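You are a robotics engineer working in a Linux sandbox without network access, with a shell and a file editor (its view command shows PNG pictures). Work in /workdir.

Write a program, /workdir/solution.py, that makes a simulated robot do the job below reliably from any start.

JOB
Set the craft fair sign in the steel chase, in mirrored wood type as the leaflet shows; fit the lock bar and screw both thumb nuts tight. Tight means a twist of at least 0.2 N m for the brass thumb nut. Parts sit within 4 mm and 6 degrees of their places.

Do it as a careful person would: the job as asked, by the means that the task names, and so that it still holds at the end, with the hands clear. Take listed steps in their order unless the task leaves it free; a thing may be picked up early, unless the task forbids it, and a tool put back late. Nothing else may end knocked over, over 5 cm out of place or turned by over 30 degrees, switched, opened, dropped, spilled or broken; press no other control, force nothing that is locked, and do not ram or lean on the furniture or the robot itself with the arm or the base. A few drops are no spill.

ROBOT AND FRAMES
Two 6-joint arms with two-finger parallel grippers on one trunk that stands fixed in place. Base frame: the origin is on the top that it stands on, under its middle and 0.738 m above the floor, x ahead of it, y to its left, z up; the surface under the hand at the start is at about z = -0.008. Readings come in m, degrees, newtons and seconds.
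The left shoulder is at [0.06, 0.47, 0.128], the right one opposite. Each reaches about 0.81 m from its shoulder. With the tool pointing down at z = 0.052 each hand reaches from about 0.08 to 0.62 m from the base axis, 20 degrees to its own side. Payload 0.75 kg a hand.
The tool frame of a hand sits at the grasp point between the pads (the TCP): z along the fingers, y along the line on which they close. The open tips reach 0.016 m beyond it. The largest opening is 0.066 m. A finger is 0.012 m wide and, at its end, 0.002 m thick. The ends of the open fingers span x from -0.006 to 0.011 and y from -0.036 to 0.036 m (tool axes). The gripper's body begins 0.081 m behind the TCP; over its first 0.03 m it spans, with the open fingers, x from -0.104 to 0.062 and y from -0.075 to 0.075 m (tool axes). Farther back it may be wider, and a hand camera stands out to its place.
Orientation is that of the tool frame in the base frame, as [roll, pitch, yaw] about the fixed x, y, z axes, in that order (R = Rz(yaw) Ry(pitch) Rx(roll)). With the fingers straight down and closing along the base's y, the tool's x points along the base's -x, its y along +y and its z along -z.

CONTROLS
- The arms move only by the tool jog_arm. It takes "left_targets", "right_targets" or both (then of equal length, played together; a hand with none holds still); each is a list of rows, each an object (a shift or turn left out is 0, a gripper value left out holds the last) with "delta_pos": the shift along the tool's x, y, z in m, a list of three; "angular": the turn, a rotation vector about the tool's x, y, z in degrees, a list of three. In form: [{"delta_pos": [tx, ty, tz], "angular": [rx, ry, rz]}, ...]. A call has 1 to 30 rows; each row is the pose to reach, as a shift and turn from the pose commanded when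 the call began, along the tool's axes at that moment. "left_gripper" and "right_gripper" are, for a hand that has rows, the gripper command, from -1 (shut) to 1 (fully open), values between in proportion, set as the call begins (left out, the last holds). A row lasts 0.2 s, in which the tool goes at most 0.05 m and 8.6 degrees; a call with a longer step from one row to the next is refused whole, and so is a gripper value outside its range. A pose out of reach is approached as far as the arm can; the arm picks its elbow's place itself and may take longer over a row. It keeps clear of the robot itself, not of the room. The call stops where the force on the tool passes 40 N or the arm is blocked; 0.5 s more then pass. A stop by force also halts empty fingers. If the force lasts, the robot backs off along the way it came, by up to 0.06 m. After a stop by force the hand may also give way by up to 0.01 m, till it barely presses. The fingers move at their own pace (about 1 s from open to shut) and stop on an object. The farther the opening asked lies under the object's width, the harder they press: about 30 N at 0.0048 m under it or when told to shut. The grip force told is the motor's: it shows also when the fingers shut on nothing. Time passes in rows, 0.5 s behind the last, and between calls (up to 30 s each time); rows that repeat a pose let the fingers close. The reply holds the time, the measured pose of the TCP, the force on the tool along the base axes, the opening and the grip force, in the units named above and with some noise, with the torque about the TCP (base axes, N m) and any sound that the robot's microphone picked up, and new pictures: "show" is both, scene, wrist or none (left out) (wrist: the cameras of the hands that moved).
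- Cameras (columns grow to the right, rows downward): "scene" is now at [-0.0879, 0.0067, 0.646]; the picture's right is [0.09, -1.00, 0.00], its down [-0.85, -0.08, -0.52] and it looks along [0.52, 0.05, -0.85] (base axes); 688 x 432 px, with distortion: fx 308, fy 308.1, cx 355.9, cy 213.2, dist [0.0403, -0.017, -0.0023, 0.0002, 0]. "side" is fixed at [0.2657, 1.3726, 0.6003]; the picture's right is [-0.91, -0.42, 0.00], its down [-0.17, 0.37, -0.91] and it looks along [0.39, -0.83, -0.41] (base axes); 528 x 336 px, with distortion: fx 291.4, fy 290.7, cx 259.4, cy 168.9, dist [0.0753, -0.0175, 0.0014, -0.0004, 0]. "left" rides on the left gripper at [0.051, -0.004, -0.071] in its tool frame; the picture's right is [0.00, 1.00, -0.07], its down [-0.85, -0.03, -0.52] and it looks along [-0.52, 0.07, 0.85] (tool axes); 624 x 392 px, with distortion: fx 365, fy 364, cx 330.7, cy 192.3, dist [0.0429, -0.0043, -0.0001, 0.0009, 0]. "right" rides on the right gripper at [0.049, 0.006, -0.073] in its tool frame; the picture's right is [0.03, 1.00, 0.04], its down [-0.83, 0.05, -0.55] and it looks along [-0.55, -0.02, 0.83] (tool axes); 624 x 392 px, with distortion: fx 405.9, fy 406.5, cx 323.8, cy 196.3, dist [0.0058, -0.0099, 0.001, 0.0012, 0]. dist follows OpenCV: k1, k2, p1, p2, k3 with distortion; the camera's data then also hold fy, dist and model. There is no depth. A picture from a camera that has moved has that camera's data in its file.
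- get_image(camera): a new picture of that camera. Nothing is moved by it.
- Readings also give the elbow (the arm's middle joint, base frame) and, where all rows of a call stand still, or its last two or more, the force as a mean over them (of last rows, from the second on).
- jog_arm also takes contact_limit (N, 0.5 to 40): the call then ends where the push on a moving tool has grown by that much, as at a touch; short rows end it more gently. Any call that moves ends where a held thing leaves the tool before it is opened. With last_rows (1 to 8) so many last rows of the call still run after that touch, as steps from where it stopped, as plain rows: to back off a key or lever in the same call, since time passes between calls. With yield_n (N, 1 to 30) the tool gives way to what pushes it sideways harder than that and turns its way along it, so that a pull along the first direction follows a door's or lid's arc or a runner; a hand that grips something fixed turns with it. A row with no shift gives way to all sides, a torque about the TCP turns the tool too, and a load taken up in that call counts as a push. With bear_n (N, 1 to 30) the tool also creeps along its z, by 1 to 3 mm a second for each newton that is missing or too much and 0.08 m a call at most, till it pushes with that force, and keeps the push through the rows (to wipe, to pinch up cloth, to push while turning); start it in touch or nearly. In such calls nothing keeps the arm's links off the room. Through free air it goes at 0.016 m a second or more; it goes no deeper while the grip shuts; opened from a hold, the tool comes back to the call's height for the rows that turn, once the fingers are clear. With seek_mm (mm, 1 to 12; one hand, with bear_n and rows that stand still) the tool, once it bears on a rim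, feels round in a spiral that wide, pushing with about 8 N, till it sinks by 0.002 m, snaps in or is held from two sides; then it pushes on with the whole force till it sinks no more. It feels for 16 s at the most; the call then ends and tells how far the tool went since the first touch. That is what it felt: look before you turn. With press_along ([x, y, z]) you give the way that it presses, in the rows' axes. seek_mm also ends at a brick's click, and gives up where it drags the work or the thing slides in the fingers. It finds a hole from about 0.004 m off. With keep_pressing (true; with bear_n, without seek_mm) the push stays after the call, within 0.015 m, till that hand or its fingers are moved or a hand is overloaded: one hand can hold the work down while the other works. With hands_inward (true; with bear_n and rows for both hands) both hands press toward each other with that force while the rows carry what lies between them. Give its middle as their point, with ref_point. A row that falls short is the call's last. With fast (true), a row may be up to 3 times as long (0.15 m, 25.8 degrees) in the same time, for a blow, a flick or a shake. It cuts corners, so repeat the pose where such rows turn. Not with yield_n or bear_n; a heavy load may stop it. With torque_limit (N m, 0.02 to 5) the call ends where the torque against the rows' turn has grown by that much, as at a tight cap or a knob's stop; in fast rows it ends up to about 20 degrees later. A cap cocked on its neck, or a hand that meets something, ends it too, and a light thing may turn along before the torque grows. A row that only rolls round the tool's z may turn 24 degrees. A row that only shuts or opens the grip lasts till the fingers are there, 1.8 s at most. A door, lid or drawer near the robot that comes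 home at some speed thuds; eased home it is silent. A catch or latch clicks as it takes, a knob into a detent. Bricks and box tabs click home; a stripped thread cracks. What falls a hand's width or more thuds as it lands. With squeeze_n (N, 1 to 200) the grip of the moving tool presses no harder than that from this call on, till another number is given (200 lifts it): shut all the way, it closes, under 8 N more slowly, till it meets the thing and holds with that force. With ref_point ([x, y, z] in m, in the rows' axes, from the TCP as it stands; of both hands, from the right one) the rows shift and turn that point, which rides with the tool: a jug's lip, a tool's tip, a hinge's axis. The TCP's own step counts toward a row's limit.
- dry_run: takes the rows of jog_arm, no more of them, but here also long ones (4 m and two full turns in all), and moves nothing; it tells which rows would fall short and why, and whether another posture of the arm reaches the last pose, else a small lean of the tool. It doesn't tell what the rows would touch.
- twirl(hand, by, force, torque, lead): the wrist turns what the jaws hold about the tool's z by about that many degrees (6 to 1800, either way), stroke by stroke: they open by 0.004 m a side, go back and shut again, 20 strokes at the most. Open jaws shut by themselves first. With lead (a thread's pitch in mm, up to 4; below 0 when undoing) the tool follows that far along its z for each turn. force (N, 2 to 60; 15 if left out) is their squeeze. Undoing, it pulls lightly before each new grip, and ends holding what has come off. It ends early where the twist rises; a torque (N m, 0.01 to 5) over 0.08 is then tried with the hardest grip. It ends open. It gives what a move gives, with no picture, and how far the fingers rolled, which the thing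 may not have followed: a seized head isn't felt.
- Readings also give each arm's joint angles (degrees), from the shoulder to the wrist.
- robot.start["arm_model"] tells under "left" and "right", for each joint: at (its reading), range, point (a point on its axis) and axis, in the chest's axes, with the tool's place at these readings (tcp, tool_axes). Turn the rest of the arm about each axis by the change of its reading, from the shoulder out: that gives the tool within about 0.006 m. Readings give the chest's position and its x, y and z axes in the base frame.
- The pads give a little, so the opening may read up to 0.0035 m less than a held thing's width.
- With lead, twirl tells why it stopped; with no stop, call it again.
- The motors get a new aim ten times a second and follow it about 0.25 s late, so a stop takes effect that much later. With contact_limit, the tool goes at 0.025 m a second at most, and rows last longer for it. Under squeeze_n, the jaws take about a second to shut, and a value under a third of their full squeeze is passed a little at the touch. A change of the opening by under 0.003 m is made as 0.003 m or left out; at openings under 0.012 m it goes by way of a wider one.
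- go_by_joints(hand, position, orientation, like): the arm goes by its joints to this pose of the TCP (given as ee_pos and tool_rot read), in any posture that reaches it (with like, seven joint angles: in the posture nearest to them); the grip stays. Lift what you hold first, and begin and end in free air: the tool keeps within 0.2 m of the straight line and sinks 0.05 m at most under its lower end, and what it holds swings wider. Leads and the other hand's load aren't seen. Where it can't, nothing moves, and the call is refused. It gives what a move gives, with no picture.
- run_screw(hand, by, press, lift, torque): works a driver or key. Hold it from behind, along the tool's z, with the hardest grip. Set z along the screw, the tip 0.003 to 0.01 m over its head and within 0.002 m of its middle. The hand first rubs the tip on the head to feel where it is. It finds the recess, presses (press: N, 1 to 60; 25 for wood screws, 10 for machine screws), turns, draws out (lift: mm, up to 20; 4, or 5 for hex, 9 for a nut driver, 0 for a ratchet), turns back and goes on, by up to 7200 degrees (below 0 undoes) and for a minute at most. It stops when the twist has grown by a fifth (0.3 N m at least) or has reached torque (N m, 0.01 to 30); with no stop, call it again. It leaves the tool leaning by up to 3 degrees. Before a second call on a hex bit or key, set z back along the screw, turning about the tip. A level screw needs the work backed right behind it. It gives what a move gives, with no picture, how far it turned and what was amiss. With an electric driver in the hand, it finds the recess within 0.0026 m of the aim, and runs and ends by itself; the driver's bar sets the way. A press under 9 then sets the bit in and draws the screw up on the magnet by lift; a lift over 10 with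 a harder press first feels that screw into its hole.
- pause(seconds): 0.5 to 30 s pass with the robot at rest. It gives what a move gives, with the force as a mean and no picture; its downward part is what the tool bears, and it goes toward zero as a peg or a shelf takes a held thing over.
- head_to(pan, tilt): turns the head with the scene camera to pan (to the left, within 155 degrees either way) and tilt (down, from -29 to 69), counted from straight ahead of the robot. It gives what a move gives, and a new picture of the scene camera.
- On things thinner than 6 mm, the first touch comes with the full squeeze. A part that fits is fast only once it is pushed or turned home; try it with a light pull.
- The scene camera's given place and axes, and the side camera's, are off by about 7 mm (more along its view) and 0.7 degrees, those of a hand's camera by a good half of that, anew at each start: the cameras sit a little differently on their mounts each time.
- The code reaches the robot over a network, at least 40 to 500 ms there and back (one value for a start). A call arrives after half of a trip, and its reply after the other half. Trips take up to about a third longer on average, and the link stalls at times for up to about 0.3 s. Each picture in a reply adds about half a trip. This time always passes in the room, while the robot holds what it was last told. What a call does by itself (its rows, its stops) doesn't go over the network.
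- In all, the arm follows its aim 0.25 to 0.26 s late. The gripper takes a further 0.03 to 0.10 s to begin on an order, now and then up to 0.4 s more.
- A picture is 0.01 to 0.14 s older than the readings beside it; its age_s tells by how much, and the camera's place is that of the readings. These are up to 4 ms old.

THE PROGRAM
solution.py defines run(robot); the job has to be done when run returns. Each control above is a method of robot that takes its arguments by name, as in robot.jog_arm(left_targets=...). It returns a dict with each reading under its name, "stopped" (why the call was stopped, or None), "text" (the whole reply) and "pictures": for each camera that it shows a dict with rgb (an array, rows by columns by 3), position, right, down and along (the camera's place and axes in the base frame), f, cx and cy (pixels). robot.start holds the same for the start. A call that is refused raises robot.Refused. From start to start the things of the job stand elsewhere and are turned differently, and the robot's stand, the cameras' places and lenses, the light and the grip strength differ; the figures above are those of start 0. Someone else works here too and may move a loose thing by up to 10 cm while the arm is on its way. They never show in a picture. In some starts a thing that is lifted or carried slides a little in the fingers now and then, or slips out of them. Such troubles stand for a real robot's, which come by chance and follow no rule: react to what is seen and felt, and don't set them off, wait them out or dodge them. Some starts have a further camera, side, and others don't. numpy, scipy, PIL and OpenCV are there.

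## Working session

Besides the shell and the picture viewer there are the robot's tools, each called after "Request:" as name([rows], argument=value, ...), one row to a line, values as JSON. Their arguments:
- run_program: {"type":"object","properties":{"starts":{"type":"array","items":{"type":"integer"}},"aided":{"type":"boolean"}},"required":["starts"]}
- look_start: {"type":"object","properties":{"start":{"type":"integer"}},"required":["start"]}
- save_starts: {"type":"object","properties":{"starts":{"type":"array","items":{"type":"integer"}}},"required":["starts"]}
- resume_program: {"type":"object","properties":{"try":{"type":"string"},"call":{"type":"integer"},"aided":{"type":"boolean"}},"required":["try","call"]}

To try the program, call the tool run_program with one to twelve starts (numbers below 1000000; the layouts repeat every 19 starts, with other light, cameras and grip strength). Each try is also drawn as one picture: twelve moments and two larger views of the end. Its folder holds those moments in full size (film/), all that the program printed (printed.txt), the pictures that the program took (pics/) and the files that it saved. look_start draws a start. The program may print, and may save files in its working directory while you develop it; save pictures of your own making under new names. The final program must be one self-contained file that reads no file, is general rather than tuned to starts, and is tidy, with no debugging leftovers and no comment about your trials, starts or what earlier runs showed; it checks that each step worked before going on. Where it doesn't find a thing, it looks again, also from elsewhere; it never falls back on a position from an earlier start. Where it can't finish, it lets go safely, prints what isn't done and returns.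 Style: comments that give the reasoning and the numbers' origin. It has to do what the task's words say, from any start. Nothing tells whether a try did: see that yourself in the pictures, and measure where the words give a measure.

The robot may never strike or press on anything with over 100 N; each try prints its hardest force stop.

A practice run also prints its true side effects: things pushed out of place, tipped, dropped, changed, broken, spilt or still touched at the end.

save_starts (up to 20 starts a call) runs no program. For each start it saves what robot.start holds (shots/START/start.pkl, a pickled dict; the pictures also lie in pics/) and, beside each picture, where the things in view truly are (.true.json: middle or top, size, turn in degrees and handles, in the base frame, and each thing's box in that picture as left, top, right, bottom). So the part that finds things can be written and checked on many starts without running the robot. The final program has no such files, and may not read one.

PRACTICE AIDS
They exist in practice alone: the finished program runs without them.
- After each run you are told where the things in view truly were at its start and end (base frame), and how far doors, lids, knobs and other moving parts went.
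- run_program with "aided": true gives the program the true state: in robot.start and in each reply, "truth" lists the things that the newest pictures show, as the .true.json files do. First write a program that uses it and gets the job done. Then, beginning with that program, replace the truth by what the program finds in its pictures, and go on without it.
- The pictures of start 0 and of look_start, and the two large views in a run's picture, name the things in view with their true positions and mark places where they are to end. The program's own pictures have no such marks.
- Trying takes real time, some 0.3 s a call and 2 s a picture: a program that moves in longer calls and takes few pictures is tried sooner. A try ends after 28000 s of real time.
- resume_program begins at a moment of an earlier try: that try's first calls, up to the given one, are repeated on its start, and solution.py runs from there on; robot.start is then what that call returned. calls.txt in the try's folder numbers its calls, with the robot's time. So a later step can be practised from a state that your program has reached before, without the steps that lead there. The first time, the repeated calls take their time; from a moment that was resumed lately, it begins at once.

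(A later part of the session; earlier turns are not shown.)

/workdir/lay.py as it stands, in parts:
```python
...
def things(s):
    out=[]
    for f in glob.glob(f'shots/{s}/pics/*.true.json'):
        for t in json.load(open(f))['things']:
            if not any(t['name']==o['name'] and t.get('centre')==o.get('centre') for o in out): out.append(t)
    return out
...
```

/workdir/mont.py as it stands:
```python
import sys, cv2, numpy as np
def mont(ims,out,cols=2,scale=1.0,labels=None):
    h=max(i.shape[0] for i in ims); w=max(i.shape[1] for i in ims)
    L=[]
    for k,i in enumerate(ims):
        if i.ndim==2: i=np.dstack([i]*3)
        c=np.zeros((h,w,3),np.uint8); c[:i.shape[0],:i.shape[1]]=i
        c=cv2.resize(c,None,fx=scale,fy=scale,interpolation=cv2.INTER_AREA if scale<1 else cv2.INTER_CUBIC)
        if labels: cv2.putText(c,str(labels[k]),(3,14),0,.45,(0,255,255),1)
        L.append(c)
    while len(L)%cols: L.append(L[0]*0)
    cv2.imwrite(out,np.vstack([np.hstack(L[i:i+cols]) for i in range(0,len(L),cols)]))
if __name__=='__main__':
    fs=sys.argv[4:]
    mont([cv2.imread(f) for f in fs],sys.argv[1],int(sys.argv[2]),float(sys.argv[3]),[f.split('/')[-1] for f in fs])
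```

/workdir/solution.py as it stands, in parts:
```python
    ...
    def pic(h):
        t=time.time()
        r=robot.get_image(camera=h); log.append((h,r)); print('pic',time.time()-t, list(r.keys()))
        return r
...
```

Request:
save_starts(starts=[21,24,25,26,29,31,34,35,38,43,44,48,50,53,54,1000,1001,1002,1003,1004])

```text
shots/21: start.pkl, pics/000_scene.true.json, pics/000_right.true.json, pics/000_left.true.json, pics/000_side.true.json
shots/24: start.pkl, pics/000_scene.true.json, pics/000_right.true.json, pics/000_left.true.json, pics/000_side.true.json
shots/25: start.pkl, pics/000_scene.true.json, pics/000_right.true.json, pics/000_left.true.json, pics/000_side.true.json
shots/26: start.pkl, pics/000_scene.true.json, pics/000_right.true.json, pics/000_left.true.json, pics/000_side.true.json
shots/29: start.pkl, pics/000_scene.true.json, pics/000_right.true.json, pics/000_left.true.json, pics/000_side.true.json
shots/31: start.pkl, pics/000_scene.true.json, pics/000_right.true.json, pics/000_left.true.json, pics/000_side.true.json
shots/34: start.pkl, pics/000_scene.true.json, pics/000_right.true.json, pics/000_left.true.json, pics/000_side.true.json
shots/35: start.pkl, pics/000_scene.true.json, pics/000_right.true.json, pics/000_left.true.json, pics/000_side.true.json
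shots/38: start.pkl, pics/000_scene.true.json, pics/000_right.true.json, pics/000_left.true.json, pics/000_side.true.json
shots/43: start.pkl, pics/000_scene.true.json, pics/000_right.true.json, pics/000_left.true.json, pics/000_side.true.json
shots/44: start.pkl, pics/000_scene.true.json, pics/000_right.true.json, pics/000_left.true.json, pics/000_side.true.json
shots/48: start.pkl, pics/000_scene.true.json, pics/000_right.true.json, pics/000_left.true.json, pics/000_side.true.json
shots/50: start.pkl, pics/000_scene.true.json, pics/000_right.true.json, pics/000_left.true.json, pics/000_side.true.json
shots/53: start.pkl, pics/000_scene.true.json, pics/000_right.true.json, pics/000_left.true.json, pics/000_side.true.json
shots/54: start.pkl, pics/000_scene.true.json, pics/000_right.true.json, pics/000_left.true.json, pics/000_side.true.json
shots/1000: start.pkl, pics/000_scene.true.json, pics/000_right.true.json, pics/000_left.true.json, pics/000_side.true.json
shots/1001: start.pkl, pics/000_scene.true.json, pics/000_right.true.json, pics/000_left.true.json, pics/000_side.true.json
shots/1002: start.pkl, pics/000_scene.true.json, pics/000_right.true.json, pics/000_left.true.json, pics/000_side.true.json
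shots/1003: start.pkl, pics/000_scene.true.json, pics/000_right.true.json, pics/000_left.true.json, pics/000_side.true.json
shots/1004: start.pkl, pics/000_scene.true.json, pics/000_right.true.json, pics/000_left.true.json, pics/000_side.true.json
```

View /workdir/runs/002_start0/film.png

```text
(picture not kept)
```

```bash
cd /workdir && python3 -c "
from lay import things
import pickle, numpy as np
from scipy.spatial.transform import Rotation as Rot
np.set_printoptions(precision=3,suppress=True,linewidth=200)
for s in [19,21, 24, 25, 26, 29, 31, 34, 35, 38, 43, 44, 48, 50, 53, 54, 1000, 1001, 1002, 1003, 1004]:
    A=things(s);B=things(s%19)
    d=[(t['name'],t['centre'],t.get('yaw')) for t in A if 'size' in t and 'leaf' not in t['name'] and not any(t['name']==b['name'] and t['centre']==b['centre'] and t.get('yaw')==b.get('yaw') for b in B)]
    print(s,s%19,d)
import os
for h in('left','right'):
  L=[]
  for s in sorted(map(int,os.listdir('shots'))):
    d=pickle.load(open(f'shots/{s}/start.pkl','rb'));p=d['pictures'][h]
    R=Rot.from_euler('xyz',d[h+'_tool_rot'],degrees=True).as_matrix()
    L.append(np.r_[R.T@(p['position']-d[h+'_ee_pos']),R.T@p['along'],R.T@p['right'],p['f'],p['cx'],p['cy'],p['dist'][:2],p['rgb'].shape[:2],d[h+'_width']])
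  L=np.array(L);print(L.min(0));print(L.max(0))
for s in range(19):
    print(s,[(t['centre'],t['size'],t['yaw']) for t in things(s)+ (things(s+19) if os.path.exists(f'shots/{s+19}') else []) if 'board' in t['name'] or 'leaf' in t['name']][:2])
"
python3 mont.py v/a.png 4 0.6 $(for s in 0 1 2 3 4 5 6 7 8 9 10 11 12 13 14 15 16 17 18 19; do echo shots/$s/pics/000_left.png; done)
```

```text
19 0 [('letter a block', [0.252, 0.326, 0.014], 113.0), ('letter f block', [0.289, 0.484, 0.014], -124.0)]
21 2 []
24 5 [('blue work board', [0.381, 0.1, 0.005], -93.0)]
25 6 []
26 7 []
29 10 [('letter i block', [0.215, 0.567, 0.019], -149.0), ('letter f block', [0.27, 0.426, 0.019], -174.0), ('letter a block', [0.213, 0.496, 0.019], 1.0), ('brass thumb nut', [0.46, -0.031, 0.015], -67.0)]
31 12 [('letter i block', [0.292, 0.392, 0.021], 136.0)]
34 15 []
35 16 [('letter a block', [0.272, -0.164, 0.023], 159.0), ('letter t block', [0.273, -0.238, 0.023], -118.0), ('letter a block', [0.34, 0.531, 0.023], 38.0), ('letter c block', [0.227, 0.512, 0.023], 147.0)]
38 0 []
43 5 [('blue work board', [0.381, 0.1, 0.005], -93.0)]
44 6 []
48 10 []
50 12 [('steel type chase', [0.321, 0.028, 0.025], -93.0), ('letter r block', [0.384, -0.285, 0.021], 125.0), ('letter i block', [0.293, 0.392, 0.021], 136.0), ('letter a block', [0.157, 0.257, 0.009], -70.0), ('letter c block', [0.3, 0.297, 0.021], 175.0), ('blue work board', [0.353, 0.049, 0.004], -92.0)]
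53 15 []
54 16 []
1000 12 [('steel type chase', [0.321, 0.028, 0.025], -93.0), ('letter r block', [0.384, -0.285, 0.021], 125.0), ('letter i block', [0.293, 0.392, 0.021], 136.0), ('letter a block', [0.157, 0.257, 0.009], -70.0), ('letter c block', [0.3, 0.297, 0.021], 175.0), ('blue work board', [0.353, 0.049, 0.004], -92.0)]
1001 13 []
1002 14 []
1003 15 []
1004 16 []
[  0.044  -0.01   -0.072  -0.643  -0.034   0.766  -0.05    0.986  -0.111 321.9   295.6   184.2     0.004  -0.029 392.    624.      0.066]
[  0.057   0.002  -0.066  -0.501   0.101   0.864   0.164   1.      0.083 412.2   330.7   207.8     0.082   0.005 392.    624.      0.066]
[  0.044  -0.003  -0.075  -0.635  -0.103   0.77   -0.166   0.986  -0.089 320.2   293.3   186.6     0.005  -0.031 392.    624.      0.066]
[  0.055   0.01   -0.068  -0.507   0.027   0.861   0.037   1.      0.094 406.3   325.5   207.1     0.074   0.009 392.    624.      0.066]
0 [([0.339, 0.077, -0.002], [0.86, 0.34, 0.012], -93.0), ([0.652, 0.093, 0.124], [0.42, 0.193, 0.265], -93.0)]
1 []
2 [([0.355, 0.062, 0.005], [0.86, 0.34, 0.012], -90.0), ([0.667, 0.029, 0.132], [0.42, 0.193, 0.265], -90.0)]
3 [([0.339, 0.096, 0.004], [0.86, 0.34, 0.012], -90.0)]
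4 [([0.361, 0.068, -0.003], [0.86, 0.34, 0.012], -91.0), ([0.66, 0.023, 0.123], [0.42, 0.193, 0.265], -92.0)]
5 [([0.381, 0.1, 0.005], [0.86, 0.34, 0.012], -93.0), ([0.676, 0.088, 0.131], [0.42, 0.193, 0.265], -90.0)]
6 [([0.361, 0.101, 0.005], [0.86, 0.34, 0.012], -88.0), ([0.654, 0.087, 0.132], [0.42, 0.193, 0.265], -91.0)]
7 [([0.339, 0.035, 0.0], [0.86, 0.34, 0.012], -92.0), ([0.636, 0.023, 0.126], [0.42, 0.193, 0.265], -92.0)]
8 [([0.359, 0.092, 0.001], [0.86, 0.34, 0.012], -89.0), ([0.668, 0.067, 0.128], [0.42, 0.193, 0.265], -91.0)]
9 [([0.356, 0.049, 0.003], [0.86, 0.34, 0.012], -93.0), ([0.656, 0.023, 0.129], [0.42, 0.193, 0.265], -92.0)]
10 [([0.367, 0.158, 0.001], [0.86, 0.34, 0.012], -90.0), ([0.367, 0.158, 0.001], [0.86, 0.34, 0.012], -90.0)]
11 [([0.371, 0.035, 0.001], [0.86, 0.34, 0.012], -96.0)]
12 [([0.353, 0.05, 0.004], [0.86, 0.34, 0.012], -92.0), ([0.648, 0.042, 0.13], [0.42, 0.193, 0.265], -91.0)]
13 [([0.346, 0.095, 0.003], [0.86, 0.34, 0.012], -90.0), ([0.632, 0.098, 0.129], [0.42, 0.193, 0.265], -90.0)]
14 [([0.35, 0.203, 0.004], [0.86, 0.34, 0.012], -88.0)]
15 [([0.371, 0.2, 0.005], [0.86, 0.34, 0.012], -89.0), ([0.371, 0.2, 0.005], [0.86, 0.34, 0.012], -89.0)]
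16 [([0.353, 0.144, 0.006], [0.86, 0.34, 0.012], -92.0), ([0.353, 0.144, 0.006], [0.86, 0.34, 0.012], -92.0)]
17 [([0.368, 0.074, -0.003], [0.86, 0.34, 0.012], -91.0), ([0.658, 0.138, 0.123], [0.42, 0.193, 0.265], -91.0)]
18 [([0.364, 0.084, 0.001], [0.86, 0.34, 0.012], -87.0), ([0.678, 0.103, 0.128], [0.42, 0.193, 0.265], -88.0)]
```

View /workdir/v/a.png

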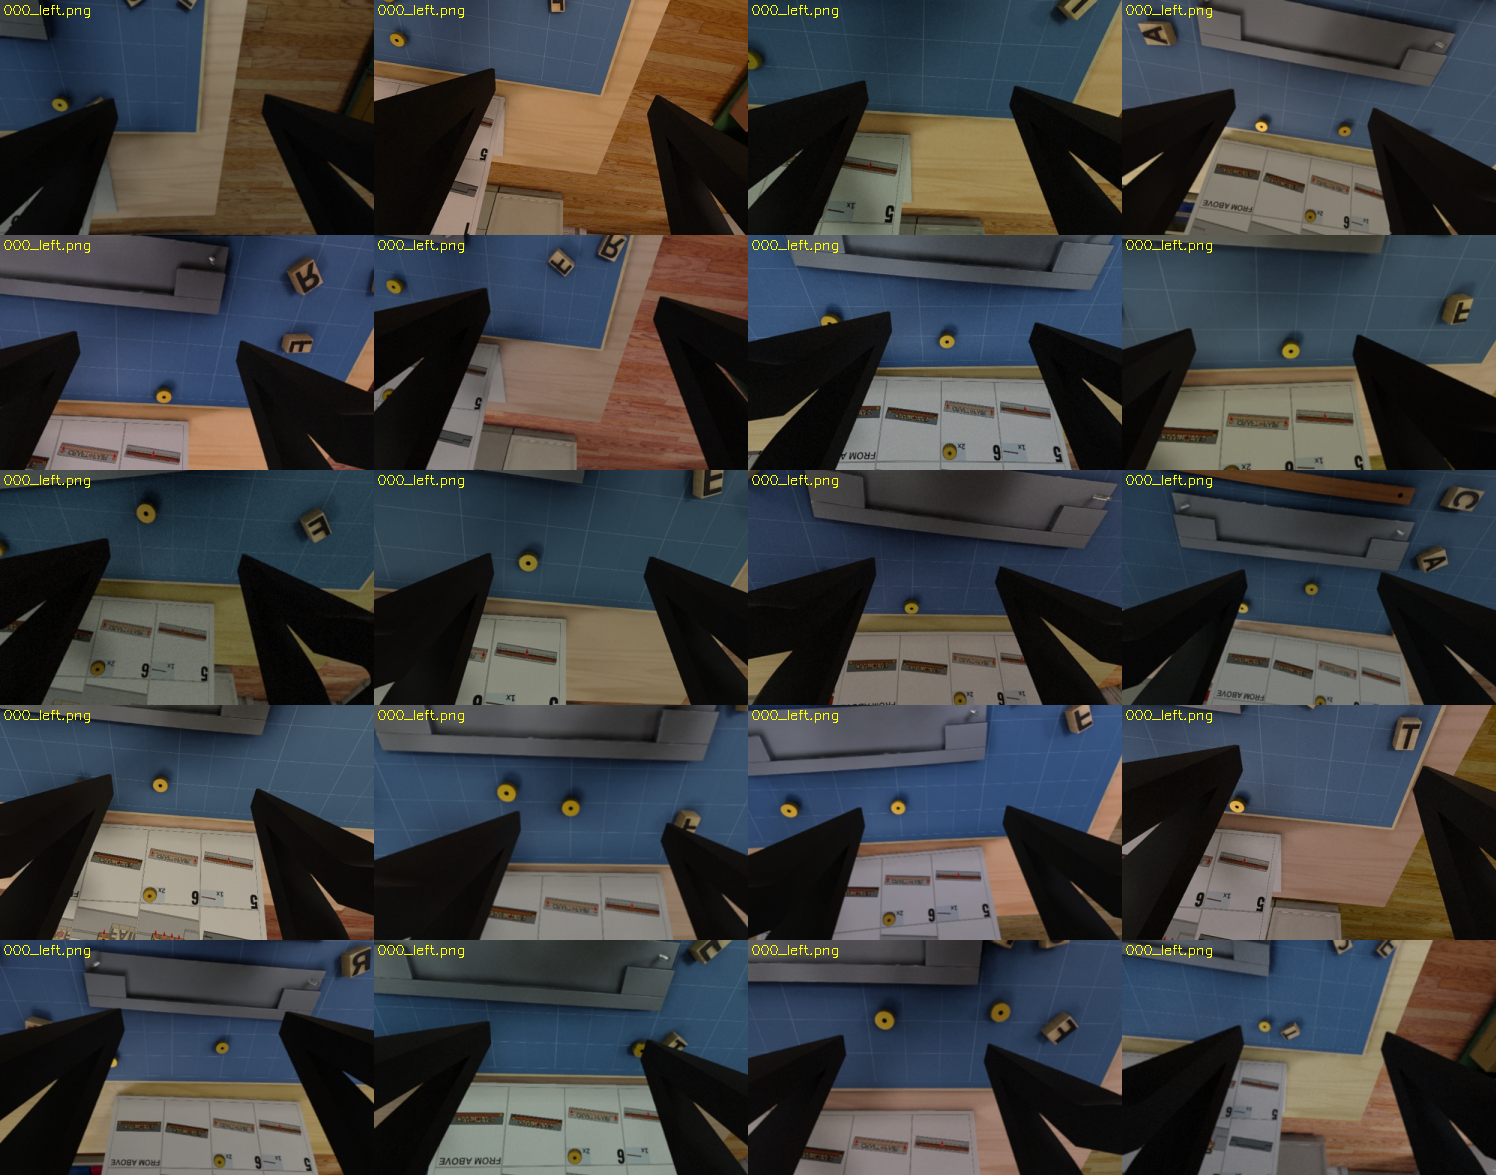

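```bash
cd /workdir && mkdir -p src exp
cat > exp/base0.py <<'E'
import numpy as np, pickle, time, cv2
from scipy.spatial.transform import Rotation as Rot
np.set_printoptions(precision=2,suppress=True,linewidth=200)
def rz(a): c,s=np.cos(a),np.sin(a); return np.array([[c,-s,0],[s,c,0],[0,0,1.]])
def ry(a): c,s=np.cos(a),np.sin(a); return np.array([[c,0,s],[0,1.,0],[-s,0,c]])
def T(R,p): M=np.eye(4); M[:3,:3]=R; M[:3,3]=p; return M
SIDE={'left':1,'right':-1}
UP=np.array([.05955,0,.3]); FORE=.3; HAND=.1997
def fk(h,q):
    s=-SIDE[h]; q=np.radians(q)
    R=rz(s*q[0])@ry(q[1]); p=np.array([.06,.47*SIDE[h],.128])+R@UP
    R=R@ry(q[2]); p=p+R[:,2]*FORE
    R=R@rz(s*q[3])@ry(q[4])@rz(s*q[5])
    return T(R,p+R[:,2]*HAND)
def ik(h,M):
    s=-SIDE[h]; w=M[:3,3]-M[:3,2]*HAND-np.array([.06,.47*SIDE[h],.128])
    a=np.arctan2(w[1],w[0]); r=np.hypot(w[0],w[1]); d=np.linalg.norm(w); L=np.linalg.norm(UP); o=np.arctan2(UP[0],UP[2])
    c=(d*d-L*L-FORE**2)/(2*L*FORE)
    if abs(c)>1: return None
    e=np.arccos(c); u=np.arctan2(r,w[2])-np.arctan2(FORE*np.sin(e),L+FORE*np.cos(e))
    q2=u-o; q3=e+o
    W=(rz(a)@ry(q2+q3)).T@M[:3,:3]
    return np.degrees([s*a,q2,q3,s*np.arctan2(W[1,2],W[0,2]),np.arccos(np.clip(W[2,2],-1,1)),s*np.arctan2(W[2,1],-W[2,0])])
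def down(p,yaw=0,pitch=0): return T(rz(np.radians(yaw))@ry(-np.radians(pitch))@np.diag([-1.,1,-1]),p)
def rpose(r,h): return T(Rot.from_euler('xyz',r[h+'_tool_rot'],degrees=True).as_matrix(),r[h+'_ee_pos'])
class B:
    def __init__(s,robot):
        s.robot=robot; s.r=robot.start; s.cmd={h:rpose(s.r,h) for h in SIDE}; s.log=[]
    def rows(s,h,Ms):
        I=np.linalg.inv(s.cmd[h]); s.cmd[h]=Ms[-1]
        return [dict(delta_pos=(I@M)[:3,3].tolist(),angular=Rot.from_matrix((I@M)[:3,:3]).as_rotvec(degrees=True).tolist()) for M in Ms]
    def line(s,h,M,n=None):
        A=s.cmd[h]; d=M[:3,3]-A[:3,3]; w=Rot.from_matrix(M[:3,:3]@A[:3,:3].T).as_rotvec()
        n=n or int(max(np.linalg.norm(d)/.04,np.degrees(np.linalg.norm(w))/8))+1
        return [T(Rot.from_rotvec(w*t).as_matrix()@A[:3,:3],A[:3,3]+d*t) for t in np.arange(1,n+1)/n]
    def path(s,h,Ms,tag='',**kw):
        s.r=r=s.robot.jog_arm(**{h+'_targets':s.rows(h,Ms)},**kw)
        s.log.append(dict(h=h,tag=tag,cmd=s.cmd[h],r=r))
        if r['stopped']: print('STOP',tag,r['stopped'])
        return r
    def move(s,h,M,tag='',hold=0,**kw): return s.path(h,s.line(h,M)+[M]*hold,tag,**kw)
    def save(s): pickle.dump((s.robot.start,s.log),open('log.pkl','wb'))
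E
cat > exp/e1.py <<'E'
def run(robot):
    b=B(robot)
    b.move('right',down([.3,-.45,.26])); b.move('left',down([.3,.45,.26]))
    for h,ys in(('left',(.5,.3,.1)),('right',(-.28,-.08))):
        for k,y in enumerate(ys):
            for x in (.2,.3,.4)[::1 if k%2==0 else -1]:
                M=down([x+(.05 if y>.4 else 0),y,.22],0,-10)
                print(h,x,y,ik(h,M))
                b.move(h,M,'survey',hold=1,show='wrist')
        if h=='left':
            b.move(h,down([.36,.1,.26],0,58),'leaflet',hold=1,show='wrist')
        y=.3 if h=='left' else -.15
        M=down([.36,y,.12],0,0)
        for g in(1,.5,0,-.5,-1):
            b.move(h,M,'finger',hold=4,show='wrist',**{h+'_gripper':g})
        b.move(h,M,**{h+'_gripper':1})
        for y in((.3,.2,.1) if h=='left' else(-.1,0)):
            b.move(h,down([.25,y,.10],0,0),'close',hold=1,show='wrist')
        b.move(h,down([.3,.45*SIDE[h],.26]))
    b.save()
E
cat exp/base0.py exp/e1.py > solution.py
```

```text
(no output)
```

Request:
run_program(starts=[0,2,5], aided=true)

```text
start 0: the program ran to its end; ended at 80 s after 37 calls; force stops 0; side effects: none; picture: runs/005_start0/film.png
truly, at the start (base frame, m): steel type chase middle [0.293, 0.107, 0.019], turned -95.0 degrees; letter r block middle [0.242, -0.282, 0.014], turned -111.0 degrees; letter i block middle [0.227, 0.447, 0.014], turned 150.0 degrees; letter a block middle [0.252, 0.325, 0.014], turned 113.0 degrees; letter f block middle [0.289, 0.483, 0.014], turned -124.0 degrees; flower block middle [0.127, -0.255, 0.002], turned -179.0 degrees; letter t block middle [0.463, 0.319, 0.014], turned -149.0 degrees; letter f block middle [0.302, -0.243, 0.014], turned 4.0 degrees; letter a block middle [0.29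, -0.303, 0.014], turned 163.0 degrees; letter r block middle [0.157, -0.16, 0.014], turned 175.0 degrees; letter c block middle [0.285, 0.404, 0.014], turned 121.0 degrees; lock bar middle [0.205, 0.084, 0.009], turned 88.0 degrees; brass thumb nut middle [0.452, 0.265, 0.011], turned -48.0 degrees; brass thumb nut middle [0.44, -0.063, 0.011], turned 66.0 degrees; blue work board middle [0.339, 0.077, -0.002], turned -93.0 degrees; typesetting leaflet middle [0.652, 0.093, 0.124], turned -93.0 degrees
truly, at the end (base frame, m): steel type chase middle [0.293, 0.107, 0.019], turned -95.0 degrees; letter r block middle [0.242, -0.282, 0.014], turned -111.0 degrees; letter i block middle [0.227, 0.447, 0.014], turned 150.0 degrees; letter a block middle [0.252, 0.325, 0.014], turned 113.0 degrees; letter f block middle [0.289, 0.483, 0.014], turned -124.0 degrees; flower block middle [0.127, -0.255, 0.002], turned -179.0 degrees; letter t block middle [0.463, 0.319, 0.014], turned -149.0 degrees; letter f block middle [0.302, -0.243, 0.014], turned 4.0 degrees; letter a block middle [0.29, -0.303, 0.014], turned 163.0 degrees; letter r block middle [0.157, -0.16, 0.014], turned 175.0 degrees; letter c block middle [0.285, 0.404, 0.014], turned 121.0 degrees; lock bar middle [0.205, 0.084, 0.009], turned 88.0 degrees; brass thumb nut middle [0.452, 0.265, 0.011], turned -48.0 degrees; brass thumb nut middle [0.44, -0.063, 0.011], turned 66.0 degrees; purple t-shirt middle [0.282, -0.485, 0.024], its own corners (two of the hem, then the upper outer ends) [[0.194, -0.489, -0.007], [0.269, -0.479, -0.007], [0.323, -0.587, -0.007], [0.227, -0.407, -0.007]], the middle of its top edge [0.368, -0.516, -0.007], 21% lying open
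left 0.2 0.5 [ -7.61 -25.08 116.66  -1.33  98.33  -7.68]
left 0.3 0.5 [-5.28 -6.26 99.32 -0.92 96.89 -5.31]
left 0.4 0.5 [ -4.04  13.08  75.02  -0.72 101.87  -4.13]
left 0.4 0.3 [24.4  10.15 79.12  4.18 99.83 24.79]
left 0.3 0.3 [31.75 -6.83 99.94  5.27 95.39 31.86]
left 0.2 0.3 [ 44.22 -21.78 114.07   6.98  94.87  44.38]
left 0.2 0.1 [64.73  9.69 79.75  9.07 94.81 65.15]
left 0.3 0.1 [ 53.41  20.81  63.56   8.18 101.51  54.63]
left 0.4 0.1 [ 44.64  42.5   26.46   7.94 117.96  47.94]
right 0.2 -0.28 [ 47.41 -19.04 111.78   7.36  94.03  47.49]
right 0.3 -0.28 [34.67 -4.77 97.69  5.69 95.31 34.79]
right 0.4 -0.28 [ 26.89  11.91  76.67   4.58 100.32  27.36]
right 0.4 -0.08 None
right 0.3 -0.08 [ 54.84  24.8   57.29   8.4  103.57  56.41]
right 0.2 -0.08 [65.87 13.41 74.55  9.17 96.08 66.52]

start 2: the program ran to its end; ended at 72 s after 37 calls; force stops 0; side effects: none; picture: runs/005_start2/film.png
truly, at the start (base frame, m): steel type chase middle [0.316, 0.048, 0.027], turned -86.0 degrees; letter r block middle [0.223, 0.291, 0.022], turned -33.0 degrees; letter i block middle [0.175, 0.337, 0.017], turned -91.0 degrees; letter a block middle [0.276, -0.209, 0.022], turned -179.0 degrees; letter f block middle [0.275, 0.284, 0.022], turned 58.0 degrees; flower block middle [0.303, -0.314, 0.022], turned 146.0 degrees; letter t block middle [0.354, 0.435, 0.022], turned 56.0 degrees; letter f block middle [0.41, -0.268, 0.022], turned -6.0 degrees; letter a block middle [0.392, -0.207, 0.022], turned 164.0 degrees; letter r block middle [0.166, -0.031, 0.01], turned 174.0 degrees; letter c block middle [0.275, 0.408, 0.022], turned -108.0 degrees; lock bar middle [0.22, 0.055, 0.017], turned -91.0 degrees; brass thumb nut middle [0.43,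 -0.002, 0.019], turned 78.0 degrees; brass thumb nut middle [0.443, 0.034, 0.019], turned -40.0 degrees; blue work board middle [0.355, 0.062, 0.005], turned -90.0 degrees; typesetting leaflet middle [0.667, 0.029, 0.132], turned -90.0 degrees
truly, at the end (base frame, m): steel type chase middle [0.316, 0.048, 0.027], turned -86.0 degrees; letter r block middle [0.239, 0.351, 0.022], turned -30.0 degrees; letter i block middle [0.175, 0.337, 0.017], turned -91.0 degrees; letter a block middle [0.276, -0.209, 0.022], turned -179.0 degrees; letter f block middle [0.275, 0.284, 0.022], turned 58.0 degrees; flower block middle [0.303, -0.314, 0.022], turned 146.0 degrees; letter t block middle [0.354, 0.435, 0.022], turned 56.0 degrees; letter f block middle [0.41, -0.268, 0.022], turned -6.0 degrees; letter a block middle [0.392, -0.207, 0.022], turned 164.0 degrees; letter r block middle [0.166, -0.031, 0.01], turned 174.0 degrees; letter c block middle [0.275, 0.408, 0.022], turned -108.0 degrees; lock bar middle [0.22, 0.055, 0.017], turned -91.0 degrees; brass thumb nut middle [0.43, -0.002, 0.019], turned 78.0 degrees; brass thumb nut middle [0.443, 0.034, 0.019], turned -40.0 degrees; purple t-shirt middle [0.343, -0.482, 0.032], its own corners (two of the hem, then the upper outer ends) [[0.256, -0.492, 0.001], [0.33, -0.477, 0.001], [0.392, -0.58, 0.0], [0.283, -0.408, 0.0]], the middle of its top edge [0.431, -0.506, 0.001], 21% lying open
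left 0.2 0.5 [ -7.61 -25.08 116.66  -1.33  98.33  -7.68]
left 0.3 0.5 [-5.28 -6.26 99.32 -0.92 96.89 -5.31]
left 0.4 0.5 [ -4.04  13.08  75.02  -0.72 101.87  -4.13]
left 0.4 0.3 [24.4  10.15 79.12  4.18 99.83 24.79]
left 0.3 0.3 [31.75 -6.83 99.94  5.27 95.39 31.86]
left 0.2 0.3 [ 44.22 -21.78 114.07   6.98  94.87  44.38]
left 0.2 0.1 [64.73  9.69 79.75  9.07 94.81 65.15]
left 0.3 0.1 [ 53.41  20.81  63.56   8.18 101.51  54.63]
left 0.4 0.1 [ 44.64  42.5   26.46   7.94 117.96  47.94]
right 0.2 -0.28 [ 47.41 -19.04 111.78   7.36  94.03  47.49]
right 0.3 -0.28 [34.67 -4.77 97.69  5.69 95.31 34.79]
right 0.4 -0.28 [ 26.89  11.91  76.67   4.58 100.32  27.36]
right 0.4 -0.08 None
right 0.3 -0.08 [ 54.84  24.8   57.29   8.4  103.57  56.41]
right 0.2 -0.08 [65.87 13.41 74.55  9.17 96.08 66.52]

start 5: the program ran to its end; ended at 69 s after 37 calls; force stops 0; side effects: none; picture: runs/005_start5/film.png
truly, at the start (base frame, m): steel type chase middle [0.323, 0.083, 0.027], turned 86.0 degrees; letter r block middle [0.397, -0.177, 0.022], turned 127.0 degrees; letter i block middle [0.317, 0.313, 0.022], turned -90.0 degrees; letter a block middle [0.236, -0.125, 0.022], turned -151.0 degrees; letter f block middle [0.39, 0.424, 0.022], turned -37.0 degrees; flower block middle [0.213, -0.238, 0.022], turned 177.0 degrees; letter t block middle [0.26, 0.478, 0.022], turned 13.0 degrees; letter f block middle [0.319, -0.325, 0.022], turned -58.0 degrees; letter a block middle [0.395, -0.282, 0.022], turned 8.0 degrees; letter r block middle [0.359, 0.499, 0.022], turned -109.0 degrees; letter c block middle [0.199, 0.306, 0.01], turned -150.0 degrees; lock bar middle [0.246, 0.106, 0.017], turned 88.0 degrees; brass thumb nut middle [0.433,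 -0.08, 0.019], turned 168.0 degrees; brass thumb nut middle [0.453, 0.129, 0.019], turned -14.0 degrees; purple t-shirt middle [0.324, -0.474, 0.031], its own corners (two of the hem, then the upper outer ends) [[0.236, -0.479, 0.0], [0.311, -0.469, 0.0], [0.366, -0.575, 0.0], [0.268, -0.397, 0.0]], the middle of its top edge [0.41, -0.504, 0.0], 21% lying open
truly, at the end (base frame, m): steel type chase middle [0.323, 0.083, 0.027], turned 86.0 degrees; letter r block middle [0.397, -0.177, 0.022], turned 127.0 degrees; letter i block middle [0.317, 0.313, 0.022], turned -90.0 degrees; letter a block middle [0.292, -0.172, 0.022], turned -151.0 degrees; letter f block middle [0.39, 0.424, 0.022], turned -37.0 degrees; flower block middle [0.213, -0.238, 0.022], turned 177.0 degrees; letter t block middle [0.26, 0.478, 0.022], turned 13.0 degrees; letter f block middle [0.319, -0.325, 0.022], turned -58.0 degrees; letter a block middle [0.395, -0.282, 0.022], turned 8.0 degrees; letter r block middle [0.359, 0.499, 0.022], turned -109.0 degrees; letter c block middle [0.199, 0.306, 0.01], turned -150.0 degrees; lock bar middle [0.246, 0.106, 0.017], turned 88.0 degrees; brass thumb nut middle [0.433, -0.08, 0.019], turned 168.0 degrees; brass thumb nut middle [0.453, 0.129, 0.019], turned -14.0 degrees; purple t-shirt middle [0.324, -0.474, 0.031], its own corners (two of the hem, then the upper outer ends) [[0.236, -0.479, 0.0], [0.311, -0.469, 0.0], [0.366, -0.575, 0.0], [0.268, -0.397, 0.0]], the middle of its top edge [0.41, -0.504, 0.0], 21% lying open; yellow round brick middle [0.295, 0.445, -0.178], turned 88.0 degrees
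left 0.2 0.5 [ -7.61 -25.08 116.66  -1.33  98.33  -7.68]
left 0.3 0.5 [-5.28 -6.26 99.32 -0.92 96.89 -5.31]
left 0.4 0.5 [ -4.04  13.08  75.02  -0.72 101.87  -4.13]
left 0.4 0.3 [24.4  10.15 79.12  4.18 99.83 24.79]
left 0.3 0.3 [31.75 -6.83 99.94  5.27 95.39 31.86]
left 0.2 0.3 [ 44.22 -21.78 114.07   6.98  94.87  44.38]
left 0.2 0.1 [64.73  9.69 79.75  9.07 94.81 65.15]
left 0.3 0.1 [ 53.41  20.81  63.56   8.18 101.51  54.63]
left 0.4 0.1 [ 44.64  42.5   26.46   7.94 117.96  47.94]
right 0.2 -0.28 [ 47.41 -19.04 111.78   7.36  94.03  47.49]
right 0.3 -0.28 [34.67 -4.77 97.69  5.69 95.31 34.79]
right 0.4 -0.28 [ 26.89  11.91  76.67   4.58 100.32  27.36]
right 0.4 -0.08 None
right 0.3 -0.08 [ 54.84  24.8   57.29   8.4  103.57  56.41]
right 0.2 -0.08 [65.87 13.41 74.55  9.17 96.08 66.52]
```

```bash
ls /workdir/runs; df -h /workdir | tail -1
```

```text
002_start0
003_start5
005_start0
005_start2
005_start5
/dev/vda        252G  1.7G   80G   3% /
```

```bash
cd /workdir && python3 mont.py v/a.png 4 0.62 $(ls runs/005_start2/pics/*.png | grep -v 000_ | head -24)
```

```text
(no output)
```

View /workdir/v/a.png

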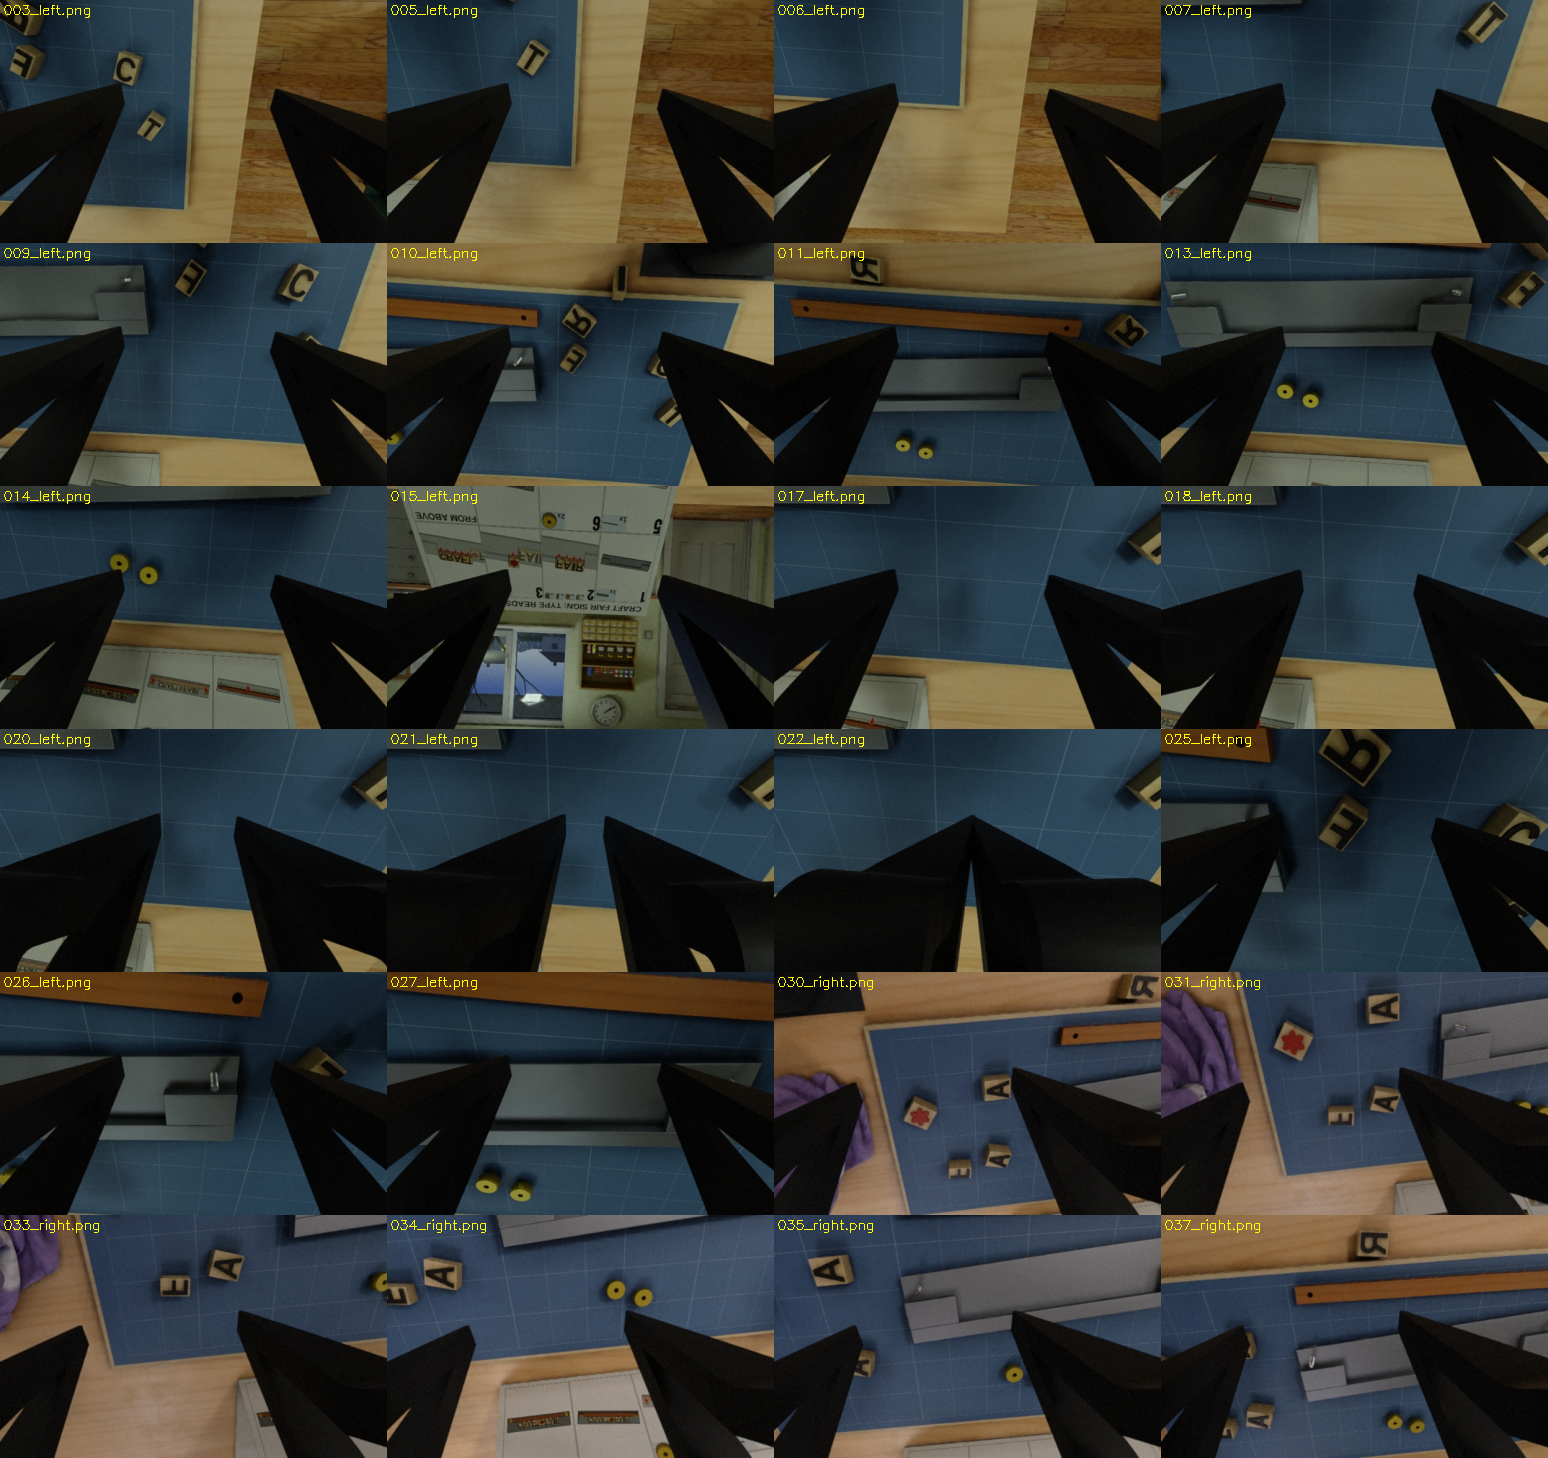

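```bash
cd /workdir && cat > exp/g0.py <<'E'
exec(open('exp/base0.py').read())
from mont import mont
from scipy.ndimage import map_coordinates
class View:
    def __init__(s,pic):
        s.K=np.array([[pic['f'],0,pic['cx']],[0,pic['fy'],pic['cy']],[0,0,1.]])
        s.rgb=cv2.undistort(pic['rgb'],s.K,np.array(pic['dist'])).astype(np.float32)
        R=np.c_[pic['right'],pic['down'],pic['along']]; U,_,V=np.linalg.svd(R)
        s.read=T(U@V,pic['position']); s.cam=s.read.copy()
    def rays(s,uv): return np.c_[(uv-s.K[:2,2])/np.diag(s.K)[:2],np.ones(len(uv))]
    def project(s,P,cam=None):
        cam=s.cam if cam is None else cam
        c=(P-cam[:3,3])@cam[:3,:3]; return c[:,:2]/np.maximum(c[:,2:],1e-3)*np.diag(s.K)[:2]+s.K[:2,2]
def ridges(v,sig=1.5):
    sm=cv2.GaussianBlur(v.rgb,(0,0),2.0)+2
    blue=(np.log(sm[...,2]/sm[...,0])>.25)&(sm[...,2]>25)&(sm[...,1]>sm[...,0])
    blue=cv2.erode(blue.astype(np.uint8),np.ones((9,9)),borderValue=0)>0
    v.blue=blue
    L=v.rgb@np.array([.4,.45,.15],np.float32)
    L=cv2.GaussianBlur(L,(0,0),sig); L=np.log(L+3)
    gx=cv2.Sobel(L,-1,1,0,scale=1/8);gy=cv2.Sobel(L,-1,0,1,scale=1/8)
    xx=cv2.Sobel(L,-1,2,0,scale=1/4);yy=cv2.Sobel(L,-1,0,2,scale=1/4);xy=cv2.Sobel(L,-1,1,1,scale=1/4)
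    a=cv2.GaussianBlur(xx-yy,(0,0),1);b=cv2.GaussianBlur(2*xy,(0,0),1)
    th=.5*np.arctan2(-b,-a); nx,ny=np.cos(th),np.sin(th)
    cur=xx*nx*nx+2*xy*nx*ny+yy*ny*ny
    t=-(gx*nx+gy*ny)/np.minimum(cur,-1e-9)
    noise=np.median(np.abs(cur[blue]))
    ok=blue&(cur<-3.5*noise)&(np.abs(t)<.6)
    n,lab,st,_=cv2.connectedComponentsWithStats(ok.astype(np.uint8))
    ok&=(np.maximum(st[:,2],st[:,3])>=12)[lab]
    y,x=np.nonzero(ok)
    return np.c_[x+t[ok]*nx[ok],y+t[ok]*ny[ok]],np.c_[-ny[ok],nx[ok]],-cur[ok]/noise
def load(run):
    st,log=pickle.load(open(f'runs/{run}/log.pkl','rb'))
    return st,log
E
cat > exp/t1.py <<'E'
exec(open('exp/g0.py').read())
ims=[]
for run in('005_start0','005_start2','005_start5'):
    st,log=load(run)
    L=[l for l in log if l['r'].get('pictures')]
    for l in (L[5],L[16],L[20]):
        v=View(l['r']['pictures'][l['h']]); p,d,w=ridges(v)
        im=np.clip(v.rgb*1.5,0,255).astype(np.uint8)[...,::-1].copy()
        for q in p: im[int(q[1]+.5),int(q[0]+.5)]=(0,0,255)
        ims.append(im)
    e=[]
    for l in log:
        h=l['h'];q=np.delete(l['r'][h+'_joint angles'],2); e.append((fk(h,q)-rpose(l['r'],h))[:3,3]*1000)
    print(np.mean(e,0),np.std(e,0))
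mont(ims,'v/a.png',3,.8)
E
python3 -c "exec(open('exp/t1.py').read())"
```

```text
[-0.   -0.08 -0.01] [0.25 0.24 0.27]
[-0.14  0.03 -0.02] [0.23 0.19 0.21]
[-0.12  0.   -0.06] [0.21 0.25 0.25]
```

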